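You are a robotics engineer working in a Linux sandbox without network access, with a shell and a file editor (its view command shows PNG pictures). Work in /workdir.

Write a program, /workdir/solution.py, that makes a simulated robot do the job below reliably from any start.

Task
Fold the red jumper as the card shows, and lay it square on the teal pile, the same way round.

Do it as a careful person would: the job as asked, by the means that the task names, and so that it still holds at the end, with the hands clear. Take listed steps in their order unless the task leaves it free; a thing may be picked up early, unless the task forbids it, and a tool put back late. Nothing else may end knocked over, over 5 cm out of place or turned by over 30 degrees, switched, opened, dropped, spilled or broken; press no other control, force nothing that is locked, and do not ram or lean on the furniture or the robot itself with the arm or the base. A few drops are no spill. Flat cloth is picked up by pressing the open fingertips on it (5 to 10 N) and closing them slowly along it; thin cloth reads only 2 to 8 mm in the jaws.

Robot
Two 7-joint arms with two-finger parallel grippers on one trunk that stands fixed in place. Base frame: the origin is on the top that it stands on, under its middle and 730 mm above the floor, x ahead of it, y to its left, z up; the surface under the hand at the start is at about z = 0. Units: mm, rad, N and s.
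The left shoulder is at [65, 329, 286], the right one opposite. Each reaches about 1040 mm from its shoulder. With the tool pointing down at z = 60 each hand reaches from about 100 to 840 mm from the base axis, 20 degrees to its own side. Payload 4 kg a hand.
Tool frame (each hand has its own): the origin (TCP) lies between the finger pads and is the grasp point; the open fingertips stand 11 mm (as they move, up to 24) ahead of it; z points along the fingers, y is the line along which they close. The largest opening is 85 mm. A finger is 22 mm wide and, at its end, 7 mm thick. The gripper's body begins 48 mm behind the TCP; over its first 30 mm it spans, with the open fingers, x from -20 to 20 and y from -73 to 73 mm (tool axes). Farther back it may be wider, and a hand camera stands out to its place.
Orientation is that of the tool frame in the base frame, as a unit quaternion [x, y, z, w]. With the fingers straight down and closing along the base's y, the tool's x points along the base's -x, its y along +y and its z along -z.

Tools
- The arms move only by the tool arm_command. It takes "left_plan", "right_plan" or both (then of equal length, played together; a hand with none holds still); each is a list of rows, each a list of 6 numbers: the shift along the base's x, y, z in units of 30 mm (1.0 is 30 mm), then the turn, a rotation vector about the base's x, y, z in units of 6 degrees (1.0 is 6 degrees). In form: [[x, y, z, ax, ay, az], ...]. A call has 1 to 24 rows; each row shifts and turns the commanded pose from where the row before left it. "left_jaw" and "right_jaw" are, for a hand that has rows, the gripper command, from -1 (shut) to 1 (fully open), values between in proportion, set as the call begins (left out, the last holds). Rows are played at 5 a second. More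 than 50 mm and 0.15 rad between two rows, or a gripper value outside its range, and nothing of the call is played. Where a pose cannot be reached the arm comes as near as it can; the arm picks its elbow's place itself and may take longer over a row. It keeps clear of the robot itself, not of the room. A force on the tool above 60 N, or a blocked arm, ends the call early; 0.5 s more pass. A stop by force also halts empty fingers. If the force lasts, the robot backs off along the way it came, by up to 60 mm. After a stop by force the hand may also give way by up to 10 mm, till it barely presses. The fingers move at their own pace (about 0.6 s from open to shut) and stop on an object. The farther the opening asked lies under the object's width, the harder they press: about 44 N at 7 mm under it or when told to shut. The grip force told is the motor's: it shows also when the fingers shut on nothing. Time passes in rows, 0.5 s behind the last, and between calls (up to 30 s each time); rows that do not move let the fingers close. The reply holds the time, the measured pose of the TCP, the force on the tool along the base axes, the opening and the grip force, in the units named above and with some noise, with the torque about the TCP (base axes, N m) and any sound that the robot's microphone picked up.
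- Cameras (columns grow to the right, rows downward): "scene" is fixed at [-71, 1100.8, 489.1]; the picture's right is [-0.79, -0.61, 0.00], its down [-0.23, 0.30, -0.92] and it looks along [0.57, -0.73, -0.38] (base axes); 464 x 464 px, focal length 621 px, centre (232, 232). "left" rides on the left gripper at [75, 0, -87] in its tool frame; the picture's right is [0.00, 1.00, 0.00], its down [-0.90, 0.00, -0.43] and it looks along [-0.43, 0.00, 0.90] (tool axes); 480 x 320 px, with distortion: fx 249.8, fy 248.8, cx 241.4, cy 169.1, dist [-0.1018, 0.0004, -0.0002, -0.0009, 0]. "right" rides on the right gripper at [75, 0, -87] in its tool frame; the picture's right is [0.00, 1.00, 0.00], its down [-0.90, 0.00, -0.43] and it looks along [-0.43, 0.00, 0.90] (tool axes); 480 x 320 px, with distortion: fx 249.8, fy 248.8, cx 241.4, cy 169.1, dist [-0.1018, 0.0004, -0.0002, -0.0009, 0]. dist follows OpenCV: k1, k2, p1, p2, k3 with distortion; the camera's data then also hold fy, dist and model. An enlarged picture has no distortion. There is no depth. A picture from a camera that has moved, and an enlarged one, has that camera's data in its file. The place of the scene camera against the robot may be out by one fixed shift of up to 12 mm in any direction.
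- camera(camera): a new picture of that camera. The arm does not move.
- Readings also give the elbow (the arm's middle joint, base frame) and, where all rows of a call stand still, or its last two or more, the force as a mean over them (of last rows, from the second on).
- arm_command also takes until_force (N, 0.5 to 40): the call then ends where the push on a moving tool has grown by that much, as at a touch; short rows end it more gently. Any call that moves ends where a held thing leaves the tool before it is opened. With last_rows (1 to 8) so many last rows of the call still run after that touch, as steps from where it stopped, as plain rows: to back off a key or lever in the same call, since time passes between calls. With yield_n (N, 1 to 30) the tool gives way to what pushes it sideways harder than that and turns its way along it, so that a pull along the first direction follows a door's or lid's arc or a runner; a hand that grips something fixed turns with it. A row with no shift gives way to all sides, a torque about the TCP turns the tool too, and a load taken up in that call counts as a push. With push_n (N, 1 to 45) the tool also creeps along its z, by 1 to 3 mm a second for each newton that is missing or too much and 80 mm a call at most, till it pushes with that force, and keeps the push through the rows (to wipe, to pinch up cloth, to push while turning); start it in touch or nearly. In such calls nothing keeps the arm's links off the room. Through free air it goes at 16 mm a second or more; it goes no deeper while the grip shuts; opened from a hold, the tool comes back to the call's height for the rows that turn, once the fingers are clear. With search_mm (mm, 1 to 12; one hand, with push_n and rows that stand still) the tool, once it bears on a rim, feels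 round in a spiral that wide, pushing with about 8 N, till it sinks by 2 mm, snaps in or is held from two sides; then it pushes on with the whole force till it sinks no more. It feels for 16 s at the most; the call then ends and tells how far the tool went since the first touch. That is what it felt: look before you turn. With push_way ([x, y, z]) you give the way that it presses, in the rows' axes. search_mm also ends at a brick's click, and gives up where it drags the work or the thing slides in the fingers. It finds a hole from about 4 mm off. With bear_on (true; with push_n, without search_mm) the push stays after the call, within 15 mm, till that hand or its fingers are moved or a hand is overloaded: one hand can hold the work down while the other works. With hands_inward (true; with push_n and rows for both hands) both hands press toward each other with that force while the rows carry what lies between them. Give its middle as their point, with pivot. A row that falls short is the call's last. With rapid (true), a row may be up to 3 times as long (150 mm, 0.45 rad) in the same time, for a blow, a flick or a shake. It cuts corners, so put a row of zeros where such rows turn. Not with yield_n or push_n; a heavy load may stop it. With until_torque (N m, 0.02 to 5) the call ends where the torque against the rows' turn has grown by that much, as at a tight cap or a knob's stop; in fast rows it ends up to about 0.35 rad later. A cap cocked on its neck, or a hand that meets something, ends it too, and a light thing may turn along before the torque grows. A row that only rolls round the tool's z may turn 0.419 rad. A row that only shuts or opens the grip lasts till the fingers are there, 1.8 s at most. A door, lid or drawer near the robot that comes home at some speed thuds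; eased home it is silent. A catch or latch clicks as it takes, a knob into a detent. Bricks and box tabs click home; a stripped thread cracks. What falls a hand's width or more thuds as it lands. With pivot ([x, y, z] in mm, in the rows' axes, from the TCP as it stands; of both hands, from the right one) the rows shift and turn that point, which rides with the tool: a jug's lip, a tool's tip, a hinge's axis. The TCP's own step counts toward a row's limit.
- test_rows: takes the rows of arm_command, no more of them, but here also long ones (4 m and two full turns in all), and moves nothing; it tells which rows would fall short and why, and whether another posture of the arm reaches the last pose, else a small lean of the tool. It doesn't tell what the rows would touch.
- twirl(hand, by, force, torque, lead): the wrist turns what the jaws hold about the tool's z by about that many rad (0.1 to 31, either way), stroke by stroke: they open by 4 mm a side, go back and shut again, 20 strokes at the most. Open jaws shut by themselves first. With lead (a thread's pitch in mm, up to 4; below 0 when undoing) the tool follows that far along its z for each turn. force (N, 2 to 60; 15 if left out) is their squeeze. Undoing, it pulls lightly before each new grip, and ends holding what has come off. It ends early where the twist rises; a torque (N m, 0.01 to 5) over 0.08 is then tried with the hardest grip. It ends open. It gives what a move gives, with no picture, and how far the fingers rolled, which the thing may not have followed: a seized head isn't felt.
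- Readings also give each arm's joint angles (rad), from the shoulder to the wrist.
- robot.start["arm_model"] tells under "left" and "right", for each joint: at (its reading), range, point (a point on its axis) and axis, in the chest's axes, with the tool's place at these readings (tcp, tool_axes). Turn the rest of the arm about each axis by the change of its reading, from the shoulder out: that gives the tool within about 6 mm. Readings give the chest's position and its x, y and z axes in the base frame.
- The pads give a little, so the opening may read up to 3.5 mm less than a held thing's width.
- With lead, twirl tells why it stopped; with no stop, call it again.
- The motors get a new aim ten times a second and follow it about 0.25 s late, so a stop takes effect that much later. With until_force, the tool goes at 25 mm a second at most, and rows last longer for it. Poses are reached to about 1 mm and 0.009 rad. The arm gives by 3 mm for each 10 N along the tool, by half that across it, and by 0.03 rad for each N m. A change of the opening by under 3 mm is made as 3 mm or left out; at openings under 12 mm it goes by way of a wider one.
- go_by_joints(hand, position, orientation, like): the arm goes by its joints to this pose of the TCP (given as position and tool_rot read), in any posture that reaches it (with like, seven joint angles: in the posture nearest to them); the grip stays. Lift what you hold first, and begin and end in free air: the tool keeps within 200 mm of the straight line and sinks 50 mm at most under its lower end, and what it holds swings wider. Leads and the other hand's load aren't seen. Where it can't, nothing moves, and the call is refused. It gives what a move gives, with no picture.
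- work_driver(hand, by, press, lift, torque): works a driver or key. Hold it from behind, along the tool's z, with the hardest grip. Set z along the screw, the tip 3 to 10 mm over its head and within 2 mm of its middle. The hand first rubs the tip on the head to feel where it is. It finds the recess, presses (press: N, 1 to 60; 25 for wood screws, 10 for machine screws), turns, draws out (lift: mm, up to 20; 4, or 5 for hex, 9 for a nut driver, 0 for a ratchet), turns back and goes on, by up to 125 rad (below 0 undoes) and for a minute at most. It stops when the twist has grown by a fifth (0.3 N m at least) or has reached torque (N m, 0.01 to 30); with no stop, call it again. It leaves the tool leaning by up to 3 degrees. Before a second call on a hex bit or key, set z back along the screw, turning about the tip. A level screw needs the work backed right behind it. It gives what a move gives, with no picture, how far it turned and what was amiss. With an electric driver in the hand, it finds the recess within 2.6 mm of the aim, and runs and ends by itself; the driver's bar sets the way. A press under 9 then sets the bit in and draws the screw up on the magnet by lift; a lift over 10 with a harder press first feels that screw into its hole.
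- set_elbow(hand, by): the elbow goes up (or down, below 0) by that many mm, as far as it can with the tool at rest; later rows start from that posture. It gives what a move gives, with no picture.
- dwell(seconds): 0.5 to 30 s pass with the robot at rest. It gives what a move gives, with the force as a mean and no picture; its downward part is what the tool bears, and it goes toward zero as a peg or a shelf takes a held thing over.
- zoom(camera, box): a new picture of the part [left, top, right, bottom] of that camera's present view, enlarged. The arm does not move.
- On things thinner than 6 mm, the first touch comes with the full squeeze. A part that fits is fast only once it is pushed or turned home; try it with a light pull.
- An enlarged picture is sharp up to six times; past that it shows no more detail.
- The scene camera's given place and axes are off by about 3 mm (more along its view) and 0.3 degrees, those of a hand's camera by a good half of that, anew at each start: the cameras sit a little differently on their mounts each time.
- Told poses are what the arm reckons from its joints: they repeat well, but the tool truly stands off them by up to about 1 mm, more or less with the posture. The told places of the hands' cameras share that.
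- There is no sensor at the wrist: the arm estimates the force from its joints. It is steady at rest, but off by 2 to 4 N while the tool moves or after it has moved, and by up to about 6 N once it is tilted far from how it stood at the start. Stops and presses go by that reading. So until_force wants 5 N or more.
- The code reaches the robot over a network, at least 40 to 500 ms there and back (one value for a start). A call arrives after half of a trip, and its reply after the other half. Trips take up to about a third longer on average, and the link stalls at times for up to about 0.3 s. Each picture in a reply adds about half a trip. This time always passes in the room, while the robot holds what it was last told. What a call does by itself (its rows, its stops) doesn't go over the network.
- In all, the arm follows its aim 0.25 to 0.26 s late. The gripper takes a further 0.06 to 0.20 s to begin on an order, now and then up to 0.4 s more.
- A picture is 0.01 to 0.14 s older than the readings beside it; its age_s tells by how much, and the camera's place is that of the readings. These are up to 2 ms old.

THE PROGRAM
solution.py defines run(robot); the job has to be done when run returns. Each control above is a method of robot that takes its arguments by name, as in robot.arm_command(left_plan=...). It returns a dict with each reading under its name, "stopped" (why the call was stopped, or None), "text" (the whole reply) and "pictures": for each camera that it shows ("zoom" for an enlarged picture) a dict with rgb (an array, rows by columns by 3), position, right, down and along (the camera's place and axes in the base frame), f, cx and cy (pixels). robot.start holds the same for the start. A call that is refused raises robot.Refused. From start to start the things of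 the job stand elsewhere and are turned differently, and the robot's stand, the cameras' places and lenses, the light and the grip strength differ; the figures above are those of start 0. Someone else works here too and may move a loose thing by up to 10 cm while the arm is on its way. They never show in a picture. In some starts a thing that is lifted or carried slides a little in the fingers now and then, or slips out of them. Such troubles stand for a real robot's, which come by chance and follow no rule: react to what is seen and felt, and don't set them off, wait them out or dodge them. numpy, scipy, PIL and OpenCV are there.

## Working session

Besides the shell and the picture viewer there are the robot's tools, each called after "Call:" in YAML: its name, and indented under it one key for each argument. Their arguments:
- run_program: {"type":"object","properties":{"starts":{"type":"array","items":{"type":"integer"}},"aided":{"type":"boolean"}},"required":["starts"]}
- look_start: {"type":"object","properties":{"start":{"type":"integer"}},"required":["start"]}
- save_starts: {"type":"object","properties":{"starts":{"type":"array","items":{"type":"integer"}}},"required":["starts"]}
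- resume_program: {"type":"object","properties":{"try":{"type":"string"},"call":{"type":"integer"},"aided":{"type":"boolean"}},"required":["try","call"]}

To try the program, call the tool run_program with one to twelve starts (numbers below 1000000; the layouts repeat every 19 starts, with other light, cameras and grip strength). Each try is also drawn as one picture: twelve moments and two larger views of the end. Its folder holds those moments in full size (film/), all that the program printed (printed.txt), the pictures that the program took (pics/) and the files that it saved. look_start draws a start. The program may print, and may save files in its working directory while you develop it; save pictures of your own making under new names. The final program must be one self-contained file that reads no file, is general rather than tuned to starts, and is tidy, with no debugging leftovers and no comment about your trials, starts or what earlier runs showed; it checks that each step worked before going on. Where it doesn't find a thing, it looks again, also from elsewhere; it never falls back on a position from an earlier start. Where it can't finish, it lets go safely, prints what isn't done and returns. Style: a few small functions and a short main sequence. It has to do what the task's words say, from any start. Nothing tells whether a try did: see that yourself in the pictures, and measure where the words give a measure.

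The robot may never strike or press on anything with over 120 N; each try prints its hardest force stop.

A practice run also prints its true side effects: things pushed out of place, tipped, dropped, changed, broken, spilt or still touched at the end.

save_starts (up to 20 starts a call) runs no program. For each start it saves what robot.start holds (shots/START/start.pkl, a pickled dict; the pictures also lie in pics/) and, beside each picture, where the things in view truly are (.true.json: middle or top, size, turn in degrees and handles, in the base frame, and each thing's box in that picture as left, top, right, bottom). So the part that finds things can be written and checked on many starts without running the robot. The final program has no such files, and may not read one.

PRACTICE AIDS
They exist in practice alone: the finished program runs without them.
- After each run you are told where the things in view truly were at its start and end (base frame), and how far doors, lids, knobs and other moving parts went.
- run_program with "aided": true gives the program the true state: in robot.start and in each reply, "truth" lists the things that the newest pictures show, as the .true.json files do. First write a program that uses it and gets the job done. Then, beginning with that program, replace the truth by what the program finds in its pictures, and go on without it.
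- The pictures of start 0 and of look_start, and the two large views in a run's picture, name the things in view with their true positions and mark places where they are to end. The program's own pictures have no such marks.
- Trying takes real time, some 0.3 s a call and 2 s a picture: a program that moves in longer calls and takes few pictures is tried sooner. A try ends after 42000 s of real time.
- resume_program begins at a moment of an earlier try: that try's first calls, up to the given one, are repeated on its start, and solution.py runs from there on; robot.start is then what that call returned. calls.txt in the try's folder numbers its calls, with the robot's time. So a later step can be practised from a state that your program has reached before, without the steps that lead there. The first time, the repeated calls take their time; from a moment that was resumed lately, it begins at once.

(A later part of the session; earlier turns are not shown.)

Call:
run_program:
  starts: [21,24,25,31,26,29,28,19,40,44,47,55]

```text
start 21: the program ran to its end; ended at 269 s after 111 calls; force stops 0; side effects: none; picture: runs/021_start21/film.png
truly, at the start (base frame, mm): red jumper middle [384.0, -32.0, 24.0], its own corners (two of the hem, then the upper outer ends) [[404.0, 64.0, 5.0], [466.0, -124.0, 3.0], [405.0, -76.0, 9.0], [329.0, -33.0, 3.0]], the middle of its top edge [451.0, -12.0, 1.0], 20% lying open; folding card middle [554.0, 309.0, 133.0], turned -91.0 degrees; folded teal jumper middle [274.0, 418.0, 38.0], turned -115.0 degrees
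truly, at the end (base frame, mm): red jumper middle [397.0, -655.0, 20.0], its own corners (two of the hem, then the upper outer ends) [[362.0, -608.0, 3.0], [475.0, -616.0, 5.0], [419.0, -692.0, 10.0], [349.0, -677.0, 11.0]], the middle of its top edge [440.0, -667.0, 5.0], 18% lying open; folded teal jumper middle [274.0, 418.0, 38.0], turned -115.0 degrees; folded teal jumper middle [278.0, 421.0, 13.0], turned -118.0 degrees; folding card middle [554.0, 309.0, 133.0], turned -91.0 degrees

start 24: the program ran to its end; ended at 295 s after 112 calls; force stops 0; side effects: none; picture: runs/021_start24/film.png
truly, at the start (base frame, mm): red jumper middle [423.0, -104.0, 24.0], its own corners (two of the hem, then the upper outer ends) [[455.0, -12.0, 5.0], [494.0, -206.0, 3.0], [439.0, -151.0, 9.0], [369.0, -99.0, 3.0]], the middle of its top edge [492.0, -93.0, 1.0], 20% lying open; folding card middle [557.0, 319.0, 133.0], turned -89.0 degrees; folded teal jumper middle [288.0, 343.0, 38.0], turned -71.0 degrees; folded teal jumper middle [289.0, 363.0, 13.0], turned -74.0 degrees
truly, at the end (base frame, mm): red jumper middle [435.0, -642.0, 20.0], its own corners (two of the hem, then the upper outer ends) [[438.0, -533.0, 8.0], [509.0, -607.0, 6.0], [441.0, -687.0, 11.0], [386.0, -653.0, 1.0]], the middle of its top edge [487.0, -659.0, 7.0], 19% lying open; folded teal jumper middle [288.0, 343.0, 38.0], turned -71.0 degrees; folded teal jumper middle [289.0, 363.0, 13.0], turned -74.0 degrees; folding card middle [557.0, 319.0, 133.0], turned -89.0 degrees

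start 25: the program ran to its end; ended at 283 s after 108 calls; force stops 0; side effects: none; picture: runs/021_start25/film.png
truly, at the start (base frame, mm): red jumper middle [479.0, -91.0, 24.0], its own corners (two of the hem, then the upper outer ends) [[520.0, -2.0, 5.0], [540.0, -199.0, 3.0], [491.0, -139.0, 9.0], [426.0, -80.0, 3.0]], the middle of its top edge [549.0, -86.0, 1.0], 20% lying open; folded teal jumper middle [331.0, 268.0, 38.0], turned -66.0 degrees; folding card middle [614.0, 325.0, 133.0], turned -89.0 degrees; folded teal jumper middle [331.0, 287.0, 13.0], turned -69.0 degrees
truly, at the end (base frame, mm): red jumper middle [492.0, -724.0, 19.0], its own corners (two of the hem, then the upper outer ends) [[505.0, -614.0, 7.0], [560.0, -731.0, 4.0], [503.0, -767.0, 15.0], [440.0, -737.0, 2.0]], the middle of its top edge [537.0, -737.0, 10.0], 19% lying open; folded teal jumper middle [331.0, 268.0, 38.0], turned -66.0 degrees; folded teal jumper middle [331.0, 287.0, 13.0], turned -69.0 degrees; folding card middle [614.0, 325.0, 133.0], turned -89.0 degrees

start 31: the program ran to its end; ended at 284 s after 112 calls; force stops 0; side effects: none; picture: runs/021_start31/film.png
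truly, at the start (base frame, mm): red jumper middle [394.0, -89.0, 24.0], its own corners (two of the hem, then the upper outer ends) [[406.0, 8.0, 5.0], [483.0, -174.0, 3.0], [419.0, -131.0, 9.0], [339.0, -95.0, 3.0]], the middle of its top edge [459.0, -64.0, 1.0], 20% lying open; folding card middle [555.0, 346.0, 133.0], turned -90.0 degrees; folded teal jumper middle [272.0, 388.0, 38.0], turned -111.0 degrees
truly, at the end (base frame, mm): red jumper middle [408.0, -622.0, 21.0], its own corners (two of the hem, then the upper outer ends) [[356.0, -587.0, 4.0], [479.0, -574.0, 4.0], [436.0, -663.0, 10.0], [360.0, -640.0, 20.0]], the middle of its top edge [454.0, -626.0, 7.0], 18% lying open; folded teal jumper middle [272.0, 388.0, 38.0], turned -111.0 degrees; folded teal jumper middle [276.0, 392.0, 13.0], turned -114.0 degrees; folding card middle [555.0, 346.0, 133.0], turned -90.0 degrees

start 26: the program ran to its end; ended at 217 s after 76 calls; force stops 0; side effects: none; picture: runs/021_start26/film.png
truly, at the start (base frame, mm): red jumper middle [355.0, 73.0, 24.0], its own corners (two of the hem, then the upper outer ends) [[355.0, 171.0, 5.0], [455.0, -1.0, 3.0], [386.0, 34.0, 9.0], [302.0, 60.0, 3.0]], the middle of its top edge [417.0, 106.0, 1.0], 20% lying open; folding card middle [459.0, 474.0, 133.0], turned -92.0 degrees; folded teal jumper middle [186.0, 491.0, 38.0], turned -83.0 degrees; folded teal jumper middle [189.0, 505.0, 13.0], turned -85.0 degrees
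truly, at the end (base frame, mm): red jumper middle [336.0, -520.0, 22.0], its own corners (two of the hem, then the upper outer ends) [[276.0, -474.0, 4.0], [415.0, -477.0, 4.0], [378.0, -550.0, 6.0], [297.0, -537.0, 19.0]], the middle of its top edge [383.0, -460.0, 2.0], 18% lying open
The jumper is not folded onto the pile: a move ended 404 mm short (stopped in row 4 (left hand): the arm was blocked (upper arm on something outside); the commanded pose is now the measured one)

start 29: the program ran to its end; ended at 96 s after 41 calls; force stops 1, the hardest at 81 N; side effects: none; picture: runs/021_start29/film.png
truly, at the start (base frame, mm): red jumper middle [417.0, 257.0, 24.0], its own corners (two of the hem, then the upper outer ends) [[463.0, 343.0, 5.0], [471.0, 146.0, 3.0], [426.0, 208.0, 9.0], [364.0, 271.0, 3.0]], the middle of its top edge [487.0, 257.0, 1.0], 20% lying open
truly, at the end (base frame, mm): red jumper middle [389.0, -424.0, 23.0], its own corners (two of the hem, then the upper outer ends) [[392.0, -322.0, 7.0], [458.0, -353.0, 10.0], [389.0, -472.0, 24.0], [326.0, -451.0, 13.0]], the middle of its top edge [448.0, -444.0, 10.0], 20% lying open
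The jumper is not folded onto the pile: a move ended 416 mm short (stopped in row 3 (right hand): the arm was blocked (upper arm on something outside); the commanded pose is now the measured one)

start 28: the program ran to its end; ended at 223 s after 89 calls; force stops 0; side effects: none; picture: runs/021_start28/film.png
truly, at the start (base frame, mm): red jumper middle [459.0, 272.0, 24.0], its own corners (two of the hem, then the upper outer ends) [[469.0, 369.0, 5.0], [550.0, 189.0, 3.0], [485.0, 230.0, 9.0], [404.0, 265.0, 3.0]], the middle of its top edge [524.0, 298.0, 1.0], 20% lying open; folded teal jumper middle [330.0, 678.0, 38.0], turned -81.0 degrees; folded teal jumper middle [333.0, 694.0, 13.0], turned -84.0 degrees; folding card middle [610.0, 702.0, 133.0], turned -90.0 degrees
truly, at the end (base frame, mm): red jumper middle [473.0, -369.0, 23.0], its own corners (two of the hem, then the upper outer ends) [[413.0, -340.0, 4.0], [544.0, -343.0, 4.0], [503.0, -399.0, 12.0], [422.0, -392.0, 24.0]], the middle of its top edge [511.0, -360.0, 1.0], 17% lying open; folded teal jumper middle [330.0, 678.0, 38.0], turned -81.0 degrees; folded teal jumper middle [333.0, 694.0, 13.0], turned -84.0 degrees; folding card middle [610.0, 702.0, 133.0], turned -90.0 degrees
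The jumper is not folded onto the pile: a move ended 55 mm short (out of reach)

start 19: the program ran to its end; ended at 271 s after 111 calls; force stops 0; side effects: none; picture: runs/021_start19/film.png
truly, at the start (base frame, mm): red jumper middle [374.0, 121.0, 24.0], its own corners (two of the hem, then the upper outer ends) [[390.0, 217.0, 5.0], [460.0, 32.0, 3.0], [397.0, 77.0, 9.0], [319.0, 117.0, 3.0]], the middle of its top edge [440.0, 143.0, 1.0], 20% lying open; folding card middle [558.0, 605.0, 133.0], turned -88.0 degrees; folded teal jumper middle [288.0, 611.0, 38.0], turned -74.0 degrees; folded teal jumper middle [289.0, 633.0, 13.0], turned -77.0 degrees
truly, at the end (base frame, mm): red jumper middle [376.0, -523.0, 19.0], its own corners (two of the hem, then the upper outer ends) [[331.0, -484.0, 4.0], [462.0, -492.0, 5.0], [420.0, -558.0, 15.0], [326.0, -534.0, 14.0]], the middle of its top edge [428.0, -487.0, 5.0], 18% lying open; folded teal jumper middle [288.0, 611.0, 38.0], turned -74.0 degrees; folded teal jumper middle [289.0, 633.0, 13.0], turned -77.0 degrees; folding card middle [558.0, 605.0, 133.0], turned -88.0 degrees

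start 40: the program ran to its end; ended at 269 s after 112 calls; force stops 0; side effects: none; picture: runs/021_start40/film.png
truly, at the start (base frame, mm): red jumper middle [384.0, -31.0, 24.0], its own corners (two of the hem, then the upper outer ends) [[404.0, 64.0, 5.0], [466.0, -124.0, 3.0], [405.0, -76.0, 9.0], [329.0, -33.0, 3.0]], the middle of its top edge [451.0, -12.0, 1.0], 20% lying open; folding card middle [554.0, 309.0, 133.0], turned -90.0 degrees
truly, at the end (base frame, mm): red jumper middle [392.0, -653.0, 21.0], its own corners (two of the hem, then the upper outer ends) [[354.0, -601.0, 4.0], [473.0, -610.0, 6.0], [416.0, -692.0, 11.0], [339.0, -672.0, 18.0]], the middle of its top edge [438.0, -665.0, 5.0], 18% lying open; folded teal jumper middle [273.0, 418.0, 38.0], turned -115.0 degrees; folded teal jumper middle [277.0, 422.0, 13.0], turned -118.0 degrees; folding card middle [554.0, 309.0, 133.0], turned -90.0 degrees

start 44: the program ran to its end; ended at 272 s after 110 calls; force stops 0; side effects: none; picture: runs/021_start44/film.png
truly, at the start (base frame, mm): red jumper middle [479.0, -91.0, 24.0], its own corners (two of the hem, then the upper outer ends) [[520.0, -2.0, 5.0], [540.0, -199.0, 3.0], [491.0, -139.0, 9.0], [426.0, -80.0, 3.0]], the middle of its top edge [549.0, -86.0, 1.0], 20% lying open; folded teal jumper middle [331.0, 268.0, 38.0], turned -66.0 degrees; folded teal jumper middle [331.0, 287.0, 13.0], turned -69.0 degrees; folding card middle [614.0, 325.0, 133.0], turned -89.0 degrees
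truly, at the end (base frame, mm): red jumper middle [490.0, -722.0, 21.0], its own corners (two of the hem, then the upper outer ends) [[504.0, -618.0, 7.0], [566.0, -696.0, 5.0], [493.0, -759.0, 9.0], [439.0, -731.0, 2.0]], the middle of its top edge [538.0, -743.0, 9.0], 19% lying open; folded teal jumper middle [331.0, 268.0, 38.0], turned -66.0 degrees; folded teal jumper middle [331.0, 287.0, 13.0], turned -69.0 degrees; folding card middle [614.0, 325.0, 133.0], turned -89.0 degrees

start 47: the program ran to its end; ended at 209 s after 88 calls; force stops 1, the hardest at 68 N; side effects: none; picture: runs/021_start47/film.png
truly, at the start (base frame, mm): red jumper middle [459.0, 272.0, 24.0], its own corners (two of the hem, then the upper outer ends) [[469.0, 369.0, 5.0], [550.0, 189.0, 3.0], [485.0, 230.0, 9.0], [404.0, 265.0, 3.0]], the middle of its top edge [524.0, 298.0, 1.0], 20% lying open; folding card middle [610.0, 702.0, 133.0], turned -90.0 degrees; folded teal jumper middle [330.0, 678.0, 38.0], turned -81.0 degrees; folded teal jumper middle [333.0, 694.0, 13.0], turned -84.0 degrees
truly, at the end (base frame, mm): red jumper middle [473.0, -368.0, 24.0], its own corners (two of the hem, then the upper outer ends) [[415.0, -348.0, 4.0], [533.0, -326.0, 4.0], [491.0, -400.0, 3.0], [418.0, -382.0, 22.0]], the middle of its top edge [504.0, -368.0, 2.0], 17% lying open; folded teal jumper middle [330.0, 678.0, 38.0], turned -81.0 degrees; folded teal jumper middle [333.0, 694.0, 13.0], turned -84.0 degrees; folding card middle [610.0, 702.0, 133.0], turned -90.0 degrees
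The jumper is not folded onto the pile: a move ended 51 mm short (out of reach)

start 55: the program ran to its end; ended at 234 s after 98 calls; force stops 1, the hardest at 63 N; side effects: none; picture: runs/021_start55/film.png
truly, at the start (base frame, mm): red jumper middle [502.0, 233.0, 24.0], its own corners (two of the hem, then the upper outer ends) [[504.0, 330.0, 5.0], [601.0, 158.0, 3.0], [532.0, 193.0, 9.0], [449.0, 221.0, 3.0]], the middle of its top edge [565.0, 265.0, 1.0], 20% lying open; folding card middle [610.0, 620.0, 133.0], turned -90.0 degrees; folded teal jumper middle [329.0, 684.0, 38.0], turned -115.0 degrees; folded teal jumper middle [333.0, 688.0, 13.0], turned -118.0 degrees
truly, at the end (base frame, mm): red jumper middle [482.0, -470.0, 21.0], its own corners (two of the hem, then the upper outer ends) [[413.0, -431.0, 5.0], [552.0, -388.0, 8.0], [526.0, -503.0, 6.0], [437.0, -491.0, 7.0]], the middle of its top edge [525.0, -431.0, 2.0], 18% lying open; folded teal jumper middle [329.0, 683.0, 38.0], turned -114.0 degrees; folded teal jumper middle [333.0, 687.0, 13.0], turned -117.0 degrees; folding card middle [610.0, 620.0, 133.0], turned -90.0 degrees
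```

```bash
cd /workdir; for s in 21 24 25 31 19 40 44 28 47 55 26 29; do echo "=== $s"; grep -B1 -E "TROUBLE|REFUSED|^solution.Trouble|Trouble:" runs/021_start$s/log.txt | cut -c1-520 | head -24; done
```

```text
=== 21
=== 24
=== 25
    hem [167.3 -92. ] [ 167.3 -318. ] 350.7
   TROUBLE arm_command None ["right hand out of reach, approached as far as the arm can: row 6 (row 6: the arm would meet the robot's body; short by 7.0 mm and 0.0 rad)"] [([166.7, -86.6, 198.0], [1.204, 0.295, -0.155, 1.915, 0.094, 0.749, -2.522], [108.9, 218.0, 689.0]), ([170.5, -311.5, 205.5], [0.702, -0.206, -0.145, 2.466, 0.251, 1.121, -2.546], [-3.0, -389.9, 696.9])]
--
    raise Trouble(f"a move ended {miss:.0f} mm short ({self.state['stopped'] or 'out of reach'})")
<run_path>.Trouble: a move ended 129 mm short (out of reach)

   TROUBLE arm_command None ["right hand out of reach, approached as far as the arm can: row 1 (row 1: the arm would meet the robot's body; short by 15.0 mm and 0.0 rad)"] [([151.1, -86.3, 197.8], [1.244, 0.288, -0.157, 1.929, 0.106, 0.745, -2.573], [103.0, 218.9, 690.1]), ([170.5, -311.5, 205.4], [0.702, -0.202, -0.152, 2.466, 0.253, 1.122, -2.557], [-2.0, -389.0, 698.1])]
--
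[laid] t=126.8 real=478 l:[263, -138, 17, 0, 6, 25] F[1, -1, -2] w0.0 sw-2 r:[539, -135, 12, 0, 0, 25] F[1, 0, 3] w0.0 sw20
   TROUBLE arm_command None ['left hand out of reach, approached as far as the arm can: row 3 (row 3: the arm would meet the other arm; short by 16.0 mm and 0.0 rad)'] [([261.1, -170.5, 96.8], [1.342, 1.04, 0.098, 0.93, 0.133, 1.562, -1.304], [147.9, -22.9, 498.0]), ([539.4, -168.1, 108.6], [-0.209, 0.723, -0.429, 1.691, -0.23, 0.737, 0.058], [329.0, -392.9, 603.0])]
=== 31
=== 19
=== 40
=== 44
=== 28
[heap held] t=37.5 real=196 l:[387, 525, 200, 45, 0, 0] F[1, -1, 0] w85.2 sw2 r:[466, 277, 15, 0, 1, 1] F[2, 1, 10] w19.6 sw8
   TROUBLE arm_command stopped in row 18 (right hand): the arm was blocked (hand on something outside); the commanded pose is now the measured one [] [([387.7, 524.8, 223.6], [-0.618, 0.271, -0.094, 1.831, 0.028, 1.045, -0.278], [148.2, 399.1, 692.1]), ([470.6, -373.0, 150.1], [-0.138, 0.417, 0.003, 1.894, -0.066, 0.801, 0.113], [228.0, -359.0, 671.1])]
--
    raise Trouble(f"a move ended {miss:.0f} mm short ({self.state['stopped'] or 'out of reach'})")
<run_path>.Trouble: a move ended 92 mm short (stopped in row 18 (right hand): the arm was blocked (hand on something outside); the commanded pose is now the measured one)
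--
[over] t=216.9 real=566 l:[224, 732, 233, 99, 2, -12] F[0, 1, 0] w0.0 sw-12 r:[247, 604, 233, 98, 3, 49] F[2, 2, 0] w0.0 sw32
   TROUBLE arm_command None ['left hand out of reach, approached as far as the arm can: row 10 (row 10: joint 6 at its end (1 is at the shoulder); short by 20.0 mm and 0.035 rad)'] [([354.4, 756.5, 135.0], [-0.7, 1.253, 0.506, 0.538, -0.082, 2.053, -0.705], [363.1, 593.0, 414.0]), ([370.9, 601.7, 113.2], [1.021, 1.536, -0.836, 0.358, 0.079, 0.351, 0.518], [286.0, 23.9, 305.0])]
--
    raise Trouble(f"a move ended {miss:.0f} mm short ({self.state['stopped'] or 'out of reach'})")
<run_path>.Trouble: a move ended 55 mm short (out of reach)

   TROUBLE arm_command None ['left hand out of reach, approached as far as the arm can: row 1 (row 1: joint 6 at its end (1 is at the shoulder); short by 5.0 mm and 0.017 rad)'] [([348.2, 757.2, 156.8], [-0.702, 1.204, 0.501, 0.572, -0.061, 2.051, -0.689], [356.9, 588.9, 433.9]), ([367.3, 602.5, 158.3], [1.016, 1.456, -0.782, 0.41, 0.087, 0.351, 0.438], [285.9, 21.0, 338.9])]
=== 47
[heap held] t=32.4 real=161 l:[382, 523, 200, 45, 0, 0] F[1, -1, 2] w85.3 sw4 r:[465, 274, 14, 0, 1, 1] F[0, 2, 8] w20.5 sw6
   TROUBLE arm_command stopped in row 18 (right hand): the force on the tool passed its limit at 68 N (the readings are from after the stop); the commanded pose is now the measured one [] [([382.7, 522.0, 224.2], [-0.672, 0.258, -0.159, 1.847, 0.044, 1.04, -0.288], [140.8, 400.1, 692.9]), ([468.3, -378.1, 147.6], [-0.077, 0.417, 0.033, 1.902, 0.016, 0.789, 0.063], [228.9, -349.0, 671.1])]
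--
    raise Trouble(f"a move ended {miss:.0f} mm short ({self.state['stopped'] or 'out of reach'})")
<run_path>.Trouble: a move ended 87 mm short (stopped in row 18 (right hand): the force on the tool passed its limit at 68 N (the readings are from after the stop); the commanded pose is now the measured one)
--
[over] t=203.1 real=546 l:[228, 731, 234, 99, 2, -12] F[1, -1, 0] w0.0 sw-8 r:[247, 602, 235, 98, 2, 49] F[-2, 2, 0] w0.0 sw28
   TROUBLE arm_command None ['left hand out of reach, approached as far as the arm can: row 10 (row 10: joint 6 at its end (1 is at the shoulder); short by 14.0 mm and 0.035 rad)'] [([358.8, 754.8, 132.3], [-0.728, 1.255, 0.337, 0.518, 0.049, 2.058, -0.766], [355.0, 601.1, 415.0]), ([372.3, 599.4, 113.1], [1.019, 1.524, -0.77, 0.365, -0.023, 0.36, 0.56], [286.1, 24.1, 310.0])]
--
    raise Trouble(f"a move ended {miss:.0f} mm short ({self.state['stopped'] or 'out of reach'})")
<run_path>.Trouble: a move ended 51 mm short (out of reach)

   TROUBLE arm_command None ['left hand out of reach, approached as far as the arm can: row 1 (row 1: joint 6 at its end (1 is at the shoulder); short by 4.0 mm and 0.017 rad)'] [([352.6, 755.5, 155.5], [-0.689, 1.208, 0.511, 0.569, -0.068, 2.049, -0.691], [359.9, 586.2, 432.1]), ([365.5, 598.6, 145.2], [1.019, 1.454, -0.716, 0.421, -0.016, 0.36, 0.482], [285.0, 22.0, 339.1])]
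=== 55
[heap held] t=35.3 real=198 l:[383, 492, 201, 45, 0, 0] F[1, 1, 2] w84.7 sw2 r:[508, 243, 15, 0, 1, 1] F[0, -1, 7] w16.7 sw6
   TROUBLE arm_command stopped in row 18 (right hand): the force on the tool passed its limit at 63 N (the readings are from after the stop); the commanded pose is now the measured one [] [([382.9, 492.2, 224.2], [-0.534, 0.223, -0.073, 1.89, 0.017, 1.028, -0.332], [137.8, 382.0, 695.9]), ([486.4, -478.7, 145.7], [-0.326, 0.489, -0.007, 1.782, 0.038, 0.827, 0.274], [245.0, -398.9, 656.9])]
--
    raise Trouble(f"a move ended {miss:.0f} mm short ({self.state['stopped'] or 'out of reach'})")
<run_path>.Trouble: a move ended 52 mm short (stopped in row 18 (right hand): the force on the tool passed its limit at 63 N (the readings are from after the stop); the commanded pose is now the measured one)
=== 26
[heap held] t=35.5 real=214 l:[235, 329, 201, 45, 0, 0] F[1, 0, 0] w84.8 sw-4 r:[363, 80, 14, 0, 0, 0] F[-3, -1, 11] w16.8 sw10
   TROUBLE go_by_joints stopped (right hand): the arm was blocked; the commanded pose is now the measured one [] [([364.2, 155.5, 204.7], [0.476, 0.227, -0.051, 1.962, 0.014, 0.953, 1.089], [146.1, 292.0, 696.0]), ([430.0, 6.7, 269.8], [-1.62, -0.791, -1.623, 1.51, -0.845, 1.401, -1.609], [62.9, -26.0, 577.0])]
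--
[up] t=79.8 real=506 l:[215, 359, 330, 90, 0, 0] F[0, -1, -1] w0.0 sw10 r:[216, -311, 329, 90, 0, 0] F[-2, 0, 0] w0.0 sw64
   TROUBLE arm_command None ["left hand out of reach, approached as far as the arm can: row 5 (row 5: the arm would meet the robot's body; short by 23.0 mm and 0.105 rad)", "right hand out of reach, approached as far as the arm can: row 5 (row 5: the arm would meet the robot's body; short by 12.0 mm and 0.052 rad)"] [([118.4, 340.3, 339.1], [0.187, -0.328, 0.161, 2.087, 0.037, 1.772, -1.332], [-71.2, 359.9, 684.1]), ([107.7, -289.7, 339.1], [-2.398, 0.314, -2.709, 2.079, -0.019, 1.763, 1.525], [-46.0, -403.9, 687.1
   TROUBLE arm_command None ["left hand out of reach, approached as far as the arm can: row 1 (row 1: the arm would meet the robot's body; short by 38.0 mm and 0.035 rad)", "right hand out of reach, approached as far as the arm can: row 1 (row 1: the arm would meet the robot's body; short by 39.0 mm and 0.017 rad)"] [([118.6, 340.4, 337.9], [0.185, -0.326, 0.161, 2.089, 0.037, 1.768, -1.33], [-71.0, 360.1, 685.0]), ([108.7, -289.3, 339.0], [-2.396, 0.311, -2.707, 2.079, -0.019, 1.763, 1.525], [-44.1, -402.9, 686.9]
--
    raise Trouble(f"a move ended {miss:.0f} mm short ({self.state['stopped'] or 'out of reach'})")
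<run_path>.Trouble: a move ended 367 mm short (out of reach)

   TROUBLE arm_command None ["left hand out of reach, approached as far as the arm can: row 1 (row 1: the arm would meet the robot's body; short by 15.0 mm and 0.0 rad)", "right hand out of reach, approached as far as the arm can: row 1 (row 1: the arm would meet the robot's body; short by 13.0 mm and 0.0 rad)"] [([119.6, 340.1, 338.3], [0.185, -0.326, 0.161, 2.087, 0.035, 1.766, -1.33], [-71.0, 360.1, 685.0]), ([106.8, -288.9, 339.5], [-2.393, 0.316, -2.712, 2.079, -0.021, 1.766, 1.518], [-46.0, -404.1, 687.0])]
--
      right [-1.012, -0.634, -2.62, 2.475, -0.171, 0.257, -2.443] [-87.9, -124.9, 623.1]
   TROUBLE arm_command stopped in row 15 (left hand): the arm was blocked (upper arm on something outside); the commanded pose is now the measured one [] [([436.1, 106.5, 71.1], [0.66, 0.677, 0.25, 1.761, -0.276, 0.845, -1.836], [272.0, 171.9, 613.0]), ([446.8, -127.1, 63.5], [-2.37, -0.761, -2.55, 1.735, -0.541, 0.942, -1.496], [257.9, -114.1, 588.1])]
--
    raise Trouble(f"a move ended {miss:.0f} mm short ({self.state['stopped'] or 'out of reach'})")
<run_path>.Trouble: a move ended 52 mm short (stopped in row 15 (left hand): the arm was blocked (upper arm on something outside); the commanded pose is now the measured one)

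   TROUBLE arm_command stopped in row 3 (left hand): the arm was blocked (forearm on something outside); the commanded pose is now the measured one [] [([413.2, 107.8, 172.5], [0.719, 0.476, 0.293, 1.721, -0.208, 1.079, -1.92], [210.0, 206.0, 659.0]), ([432.7, -126.3, 185.8], [-2.276, -0.552, -2.443, 1.648, -0.4, 1.203, -1.62], [193.1, -149.1, 642.0])]
--
      right [0.586, 0.586, -0.106, 2.48, -0.735, 0.274, 0.045] [256.0, -205.9, 637.0]
   TROUBLE arm_command stopped in row 5 (left hand): the arm was blocked (upper arm on something outside); the commanded pose is now the measured one [] [([452.3, -100.4, 54.4], [0.735, 0.859, -0.101, 1.403, 0.007, 0.808, -0.796], [299.9, 120.9, 561.1]), ([180.3, -111.0, 70.0], [1.319, 0.447, 0.391, 2.339, -0.367, 0.564, -0.627], [110.9, -153.0, 664.0])]
--
    raise Trouble(f"a move ended {miss:.0f} mm short ({self.state['stopped'] or 'out of reach'})")
=== 29
[heap held] t=40.2 real=172 l:[278, 495, 201, 45, 0, 0] F[-1, 1, 0] w84.8 sw0 r:[423, 248, 14, 0, 0, 1] F[0, -1, 9] w16.1 sw10
   TROUBLE arm_command stopped in row 18 (right hand): the force on the tool passed its limit at 81 N (the readings are from after the stop); the commanded pose is now the measured one [] [([279.0, 494.3, 224.8], [-0.15, 0.014, 0.515, 2.138, -0.009, 0.993, -0.115], [68.0, 336.9, 707.2]), ([378.4, -431.1, 147.5], [-0.288, 0.278, -0.03, 2.135, 0.091, 0.702, 0.199], [167.9, -368.0, 690.9])]
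--
    raise Trouble(f"a move ended {miss:.0f} mm short ({self.state['stopped'] or 'out of reach'})")
<run_path>.Trouble: a move ended 70 mm short (stopped in row 18 (right hand): the force on the tool passed its limit at 81 N (the readings are from after the stop); the commanded pose is now the measured one)
--
      right [1.216, 0.545, -0.094, 2.487, 0.363, 0.14, -2.768] [140.9, -128.1, 646.1]
   TROUBLE arm_command stopped in row 14 (right hand): the arm was blocked (upper arm on something outside); the commanded pose is now the measured one [] [([483.5, 133.8, 77.2], [0.576, 0.714, 0.276, 1.651, -0.276, 0.916, -1.745], [295.1, 184.0, 603.0]), ([486.6, -92.2, 82.7], [0.48, 0.728, 0.009, 1.573, -0.072, 0.929, -1.99], [311.2, -205.0, 600.0])]
--
    raise Trouble(f"a move ended {miss:.0f} mm short ({self.state['stopped'] or 'out of reach'})")
<run_path>.Trouble: a move ended 58 mm short (stopped in row 14 (right hand): the arm was blocked (upper arm on something outside); the commanded pose is now the measured one)
--
[laid] t=86.4 real=422 l:[222, 88, 15, 0, 6, 25] F[1, 2, 2] w0.0 sw-24 r:[497, 89, 11, 0, 0, 25] F[0, 0, 2] w0.0 sw20
   TROUBLE arm_command stopped in row 3 (right hand): the arm was blocked (upper arm on something outside); the commanded pose is now the measured one [] [([219.2, 55.2, 64.0], [1.693, 0.752, 0.644, 1.946, -0.183, 0.923, -0.972], [30.9, 40.9, 590.1]), ([497.5, 57.0, 56.1], [0.262, 0.866, -0.449, 1.62, -0.066, 0.483, -0.476], [368.9, -253.1, 561.0])]
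--
    raise Trouble(f"a move ended {miss:.0f} mm short ({self.state['stopped'] or 'out of reach'})")
<run_path>.Trouble: a move ended 52 mm short (stopped in row 3 (right hand): the arm was blocked (upper arm on something outside); the commanded pose is now the measured one)

   TROUBLE arm_command stopped in row 3 (right hand): the arm was blocked (upper arm on something outside); the commanded pose is now the measured one [] [([208.6, 54.3, 157.7], [1.78, 0.552, 0.717, 1.887, -0.073, 1.157, -1.037], [20.1, 109.9, 642.0]), ([446.4, 51.2, 71.1], [0.262, 0.864, -0.471, 1.559, -0.112, 0.74, -0.541], [368.9, -253.0, 560.9])]
   TROUBLE arm_command stopped in row 3 (right hand): the arm was blocked (upper arm on something outside); the commanded pose is now the measured one [] [([207.8, 54.6, 156.7], [1.782, 0.553, 0.716, 1.888, -0.075, 1.155, -1.037], [20.0, 108.8, 642.1]), ([441.1, 48.9, 53.8], [0.272, 0.887, -0.449, 1.58, -0.134, 0.707, -0.513], [374.1, -248.0, 554.0])]
--
    raise Trouble(f"a move ended {miss:.0f} mm short ({self.state['stopped'] or 'out of reach'})")
<run_path>.Trouble: a move ended 416 mm short (stopped in row 3 (right hand): the arm was blocked (upper arm on something outside); the commanded pose is now the measured one)
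```

```bash
cd /workdir && for s in 380 381 382 383 385 386 388 389 392 393 394 395; do echo "== $s"; grep -E "^variant|^\[drawn|^    hem|^    frame" runs/020_start$s/log.txt | head -4 | cut -c1-200; grep -A1 "^\[look" runs/020_start$s/log.txt | grep truth | head -2; done; grep -n -A22 "^def lay_out" old/src020/d_steps.py
```

```text
== 380
variant {'single': 0, 'cuff_v': 25, 'land': 18, 'bite': 38, 'tilt': 8, 'press': 1, 'steps': 3, 'roll': -30} card [476. 600.] pile [288.4 611.7] 12.994616508483887 y 0
[drawn] t=61.6 real=835 l:[419, 315, 12, 70, 0, 0] F[0, 0, 0] w1.9 sw-8 r:[419, -316, 12, 110, 0, 0] F[0, 1, 1] w3.6 sw4
    hem {'left': array([154.,  76.]), 'right': array([ 156., -134.])} 350.7
    frame [217.4 -35.5] 0.5335844781686891 30:85/-82 55:138/-139 100:235/-231 160:324/-305 220:146/-305 280:138/-137 340:126/-125 ends 8 355
    truth centre=[304, -30, 6] own_corners=[[396, 336, 23], [418, -302, 3], [248, -194, 1], [254, 124, 1]] neck=[205, -33, 2] top_z=31 0.67
    truth centre=[396, -30, 5] own_corners=[[398, 332, 23], [423, -303, 4], [276, -189, 1], [275, 118, 1]] neck=[226, -34, 2] top_z=30 0.88
== 381
variant {'single': 0, 'cuff_v': 25, 'land': 18, 'bite': 38, 'tilt': 12, 'press': 1, 'steps': 3, 'roll': -30} card [524. 668.] pile [335.6 651.3] 34.85445785522461 y 58.0
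[drawn] t=54.8 real=929 l:[467, 374, 12, 70, 0, 0] F[0, -2, -2] w2.0 sw-10 r:[468, -258, 12, 110, 0, 0] F[1, 1, 1] w3.6 sw8
    hem {'left': array([250., 118.]), 'right': array([240., -94.])} 442.7
    frame [321.6  10.9] -0.5838758114397128 30:89/-121 55:152/-173 100:247/-252 160:350/-286 220:136/-145 280:127/-133 340:122/-118 ends -7 358
    truth centre=[390, 9, 6] own_corners=[[442, 377, 19], [475, -237, 10], [366, -163, 1], [346, 153, 1]] neck=[305, -10, 2] top_z=28 0.62
    truth centre=[480, 9, 5] own_corners=[[444, 368, 19], [477, -236, 10], [368, -152, 1], [373, 151, 1]] neck=[315, 5, 2] top_z=29 0.86
== 382
variant {'single': 1, 'cuff_v': 25, 'land': 18, 'bite': 38, 'tilt': 18, 'press': 1, 'steps': 3, 'roll': -30} card [468. 308.] pile [274.3 422.2] -26.939525604248047 y -137.0
[drawn] t=66.8 real=1008 l:[410, 180, 12, 70, 0, 0] F[0, 0, 0] w2.3 sw-12 r:[411, -453, 12, 110, 0, 0] F[1, 0, 3] w4.3 sw2
    hem {'left': array([194., -82.]), 'right': array([ 198., -294.])} 386.7
    frame [ 236.3 -259.1] 33.599076668829774 30:-30/-277 55:-5/-282 100:45/-135 160:114/-115 220:180/-100 280:210/-83 340:248/-64 ends -10 406
    truth centre=[340, -186, 8] own_corners=[[394, 185, 15], [413, -431, 4], [309, -351, 1], [309, -48, 1]] neck=[303, -209, 2] top_z=30 0.61
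    truth centre=[399, -170, 7] own_corners=[[396, 182, 15], [422, -425, 3], [296, -331, 1], [309, -47, 1]] neck=[291, -199, 6] top_z=33 0.64
== 383
variant {'single': 1, 'cuff_v': 25, 'land': 18, 'bite': 30, 'tilt': 12, 'press': 1, 'steps': 3, 'roll': -30} card [516. 408.] pile [327.2 437.3] -14.420768737792969 y -37.0
[drawn] t=60.5 real=858 l:[459, 279, 12, 70, 0, 0] F[1, 2, -2] w2.8 sw-12 r:[459, -353, 12, 110, 0, 0] F[0, 0, 1] w4.5 sw4
    hem {'left': array([228.,  10.]), 'right': array([ 232., -184.])} 420.7
    frame [ 283.9 -113.9] 3.7867896913351733 30:51/-93 55:131/-147 100:238/-235 160:368/-272 220:154/-138 280:141/-133 340:125/-125 ends 2 363
    truth centre=[376, -83, 6] own_corners=[[442, 299, 8], [457, -332, 12], [339, -256, 1], [334, 58, 1]] neck=[295, -100, 5] top_z=29 0.62
    truth centre=[457, -87, 5] own_corners=[[442, 292, 6], [457, -329, 12], [346, -256, 1], [337, 51, 2]] neck=[293, -103, 3] top_z=29 0.87
== 385
variant {'single': 1, 'cuff_v': 25, 'land': 18, 'bite': 30, 'tilt': 18, 'press': 1, 'steps': 3, 'roll': -30} card [464. 316.] pile [282.4 346.1] 16.8583984375 y -129.0
[drawn] t=65.7 real=1031 l:[407, 186, 12, 70, 0, 0] F[0, 0, 2] w2.3 sw-16 r:[407, -445, 12, 110, 0, 0] F[0, 1, 1] w3.4 sw4
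    hem {'left': array([226., -62.]), 'right': array([ 202., -266.])} 412.7
    frame [ 252.4 -192.5] 4.823796003440925 30:-32/-66 55:74/-120 100:186/-249 160:352/-290 220:139/-147 280:132/-138 340:119/-109 ends 22 368
    truth centre=[351, -185, 7] own_corners=[[402, 162, 33], [407, -429, 19], [311, -349, 1], [339, -52, 1]] neck=[301, -201, 2] top_z=36 0.6
    truth centre=[433, -178, 6] own_corners=[[403, 163, 32], [429, -426, 19], [329, -339, 2], [337, -51, 1]] neck=[301, -200, 2] top_z=36 0.79
== 386
variant {'single': 1, 'cuff_v': 25, 'land': 18, 'bite': 38, 'tilt': 12, 'press': 1, 'steps': 3, 'roll': -30} card [528. 320.] pile [329.8 270.4] 22.109447479248047 y -174.41648325706842
[drawn] t=62.5 real=1065 l:[470, 142, 12, 70, 0, 0] F[1, -2, -1] w2.8 sw-22 r:[471, -490, 12, 110, 0, 0] F[1, 0, 2] w3.6 sw8
    hem {'left': array([ 276., -100.]), 'right': array([ 262., -306.])} 460.7
    frame [ 335.5 -198.1] -1.0031802845243887 30:95/-125 55:142/-178 100:351/-263 160:156/-311 220:139/-147 280:128/-132 340:120/-118 ends -9 358
    truth centre=[406, -210, 6] own_corners=[[447, 150, 31], [471, -470, 16], [364, -377, 1], [362, -64, 1]] neck=[318, -217, 2] top_z=31 0.63
    truth centre=[492, -202, 5] own_corners=[[449, 150, 29], [480, -461, 17], [379, -361, 1], [388, -56, 10]] neck=[332, -202, 2] top_z=30 0.87
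== 388
variant {'single': 0, 'cuff_v': 25, 'land': 18, 'bite': 38, 'tilt': 12, 'press': 1, 'steps': 1, 'roll': -30} card [524. 412.] pile [332.3 463.3] -21.037513732910156 y -33.0
[drawn] t=61.7 real=891 l:[467, 283, 12, 70, 0, 0] F[-1, 0, -1] w2.9 sw-12 r:[467, -349, 12, 110, 0, 0] F[0, -1, -1] w4.8 sw4
    hem {'left': array([198.,  40.]), 'right': array([ 196., -168.])} 388.7
    frame [257.9 -63. ] -0.16787203968149175 30:117/-127 55:180/-186 100:246/-251 160:341/-307 220:146/-307 280:136/-135 340:123/-127 ends -4 356
    truth centre=[347, -58, 6] own_corners=[[446, 279, 24], [471, -340, 3], [292, -223, 1], [291, 96, 1]] neck=[249, -65, 2] top_z=29 0.66
    truth centre=[427, -58, 4] own_corners=[[447, 275, 24], [472, -339, 3], [296, -215, 1], [303, 95, 1]] neck=[253, -59, 2] top_z=29 0.93
== 389
variant {'single': 1, 'cuff_v': 25, 'land': 18, 'bite': 38, 'tilt': 18, 'press': 1, 'steps': 3, 'roll': -30} card [520. 696.] pile [328.5 680. ] 6.809049606323242 y 86.0
[drawn] t=58.7 real=912 l:[463, 402, 11, 70, 0, 0] F[1, -2, -1] w3.1 sw-8 r:[462, -230, 12, 110, 0, 0] F[2, -1, 2] w4.3 sw10
    hem {'left': array([230., 186.]), 'right': array([226., -30.])} 414.7
    frame [273.  50.] 3.5377839422585833 30:65/-72 55:122/-127 100:221/-221 160:309/-315 220:247/-145 280:145/-139 340:127/-128 ends 13 360
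    truth centre=[367, 75, 5] own_corners=[[444, 400, 27], [481, -224, 4], [313, -87, 1], [318, 228, 5]] neck=[270, 74, 2] top_z=32 0.66
    truth centre=[456, 69, 4] own_corners=[[447, 392, 27], [482, -225, 5], [344, -97, 1], [330, 215, 1]] neck=[288, 57, 2] top_z=31 0.89
== 392
variant {'single': 1, 'cuff_v': 25, 'land': 18, 'bite': 30, 'tilt': 12, 'press': 1, 'steps': 3, 'roll': -45} card [468. 340.] pile [270.9 393.3] -23.198593139648438 y -105.0
[drawn] t=62.0 real=883 l:[411, 212, 13, 70, 0, 0] F[1, 0, 1] w3.3 sw-14 r:[411, -421, 12, 110, 0, 0] F[-1, 1, 1] w3.9 sw2
    hem {'left': array([190.,  -2.]), 'right': array([ 186., -198.])} 374.7
    frame [ 251.3 -122.7] 1.5364101793426228 30:120/-121 55:184/-174 100:257/-289 160:351/-324 220:150/-142 280:137/-135 340:127/-119 ends -9 357
    truth centre=[324, -113, 5] own_corners=[[402, 216, 32], [427, -420, 10], [271, -272, 1], [277, 41, 1]] neck=[228, -112, 2] top_z=34 0.65
    truth centre=[410, -115, 4] own_corners=[[407, 209, 33], [430, -419, 10], [298, -277, 1], [287, 32, 1]] neck=[242, -123, 2] top_z=34 0.92
== 393
variant {'single': 0, 'cuff_v': 25, 'land': 18, 'bite': 30, 'tilt': 8, 'press': 1, 'steps': 3, 'roll': -30} card [520. 680.] pile [326.7 647.9] -2.4895553588867188 y 70.0
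[drawn] t=58.8 real=1080 l:[463, 387, 12, 70, 0, 0] F[0, -1, 1] w2.9 sw-8 r:[464, -246, 13, 110, 0, 0] F[0, 0, 2] w4.0 sw6
    hem {'left': array([276., 148.]), 'right': array([256., -66.])} 462.7
    frame [333.6  11.4] 3.9495476105162086 30:116/-126 55:180/-179 100:250/-286 160:357/-148 220:151/-147 280:138/-138 340:126/-120 ends -13 356
    truth centre=[405, 27, 6] own_corners=[[436, 392, 24], [458, -229, 11], [362, -139, 1], [370, 169, 2]] neck=[323, 21, 2] top_z=32 0.62
    truth centre=[489, 28, 4] own_corners=[[441, 391, 23], [475, -224, 11], [388, -141, 2], [368, 168, 1]] neck=[327, 12, 2] top_z=32 0.88
== 394
variant {'single': 0, 'cuff_v': 25, 'land': 18, 'bite': 38, 'tilt': 12, 'press': 3, 'steps': 3, 'roll': -30} card [472. 668.] pile [277.9 645. ] -34.38034439086914 y 58.0
[drawn] t=54.7 real=983 l:[414, 373, 12, 70, 0, 0] F[-1, -3, 0] w3.6 sw-8 r:[415, -258, 11, 110, 0, 0] F[0, 4, 4] w3.6 sw8
    hem {'left': array([218., 132.]), 'right': array([226., -76.])} 420.7
    frame [287.9  15.9] 1.1156871151822063 30:105/-114 55:188/-154 100:363/-295 160:154/-144 220:149/-143 280:135/-135 340:124/-116 ends 3 356
    truth centre=[357, 31, 7] own_corners=[[393, 377, 31], [433, -260, 5], [341, -130, 1], [325, 168, 1]] neck=[308, 10, 2] top_z=31 0.61
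    truth centre=[439, 26, 5] own_corners=[[400, 364, 32], [434, -261, 5], [343, -134, 1], [328, 165, 1]] neck=[305, 9, 2] top_z=32 0.86
== 395
variant {'single': 0, 'cuff_v': 55, 'land': 18, 'bite': 38, 'tilt': 12, 'press': 1, 'steps': 3, 'roll': -45} card [516. 440.] pile [317.  399.7] -21.250503540039062 y -44.41654089383064
[drawn] t=64.2 real=968 l:[459, 272, 11, 70, -1, 0] F[-2, -1, 1] w3.2 sw-16 r:[459, -360, 11, 110, 0, 0] F[-2, -1, 0] w4.4 sw8
    hem {'left': array([228.,  44.]), 'right': array([ 224., -156.])} 416.7
    frame [279.9 -68.3] 1.806747896120075 30:120/-120 55:183/-181 100:252/-270 160:351/-320 220:143/-144 280:130/-131 340:120/-120 ends -9 356
    truth centre=[367, -57, 5] own_corners=[[447, 272, 33], [486, -360, 3], [313, -217, 1], [316, 98, 1]] neck=[269, -58, 2] top_z=35 0.66
    truth centre=[442, -59, 4] own_corners=[[451, 264, 33], [487, -360, 3], [325, -219, 1], [317, 90, 1]] neck=[272, -66, 2] top_z=35 0.93
42:def lay_out(arms, y):
43-    """Hangs the jumper by its cuffs and draws it onto the table, the hem folded back toward the robot."""
44-    grips = find_cuffs(arms)
45-    for h in HANDS:
46-        arms.unwind(h, grips[h][3])
47-    pinch(arms, grips, 30, press=-0.5)
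48-    show_truth(arms)  # dev
49-    x = min(330, arms.wall - 380)
50-    arms.move({h: [shifted(g, (-25, 0), 100), pose((x + 60, (g[1] + y + 335 * k) / 2), 200, 20 - 20 * k),
51-                   pose((x, y + 335 * k), 330, 90)] for (h, g), k in zip(grips.items(), (1, -1))})
52-    log(arms, 'up')  # dev
53-
54-    def draw(*way):
55-        arms.move({h: [pose((x, y + half * k), z, 90 - 20 * k, (lean, 0)) for x, half, z, lean in way] for h, k in SIDE.items()})
56-    end = arms.wall - 280
57-    draw((125, 312, 315, -28))
58-    arms.hold(HANDS, None)
59-    draw((150, 312, 205, -25), (250, 312, 190, -8), (end - 17, 316, 35, 0), (end, 316, 12, 0))
60-    log(arms, 'drawn')  # dev
61-    arms.hold(HANDS, 50)
62-
63-
64-def turn_hem_out(arms, y):
```

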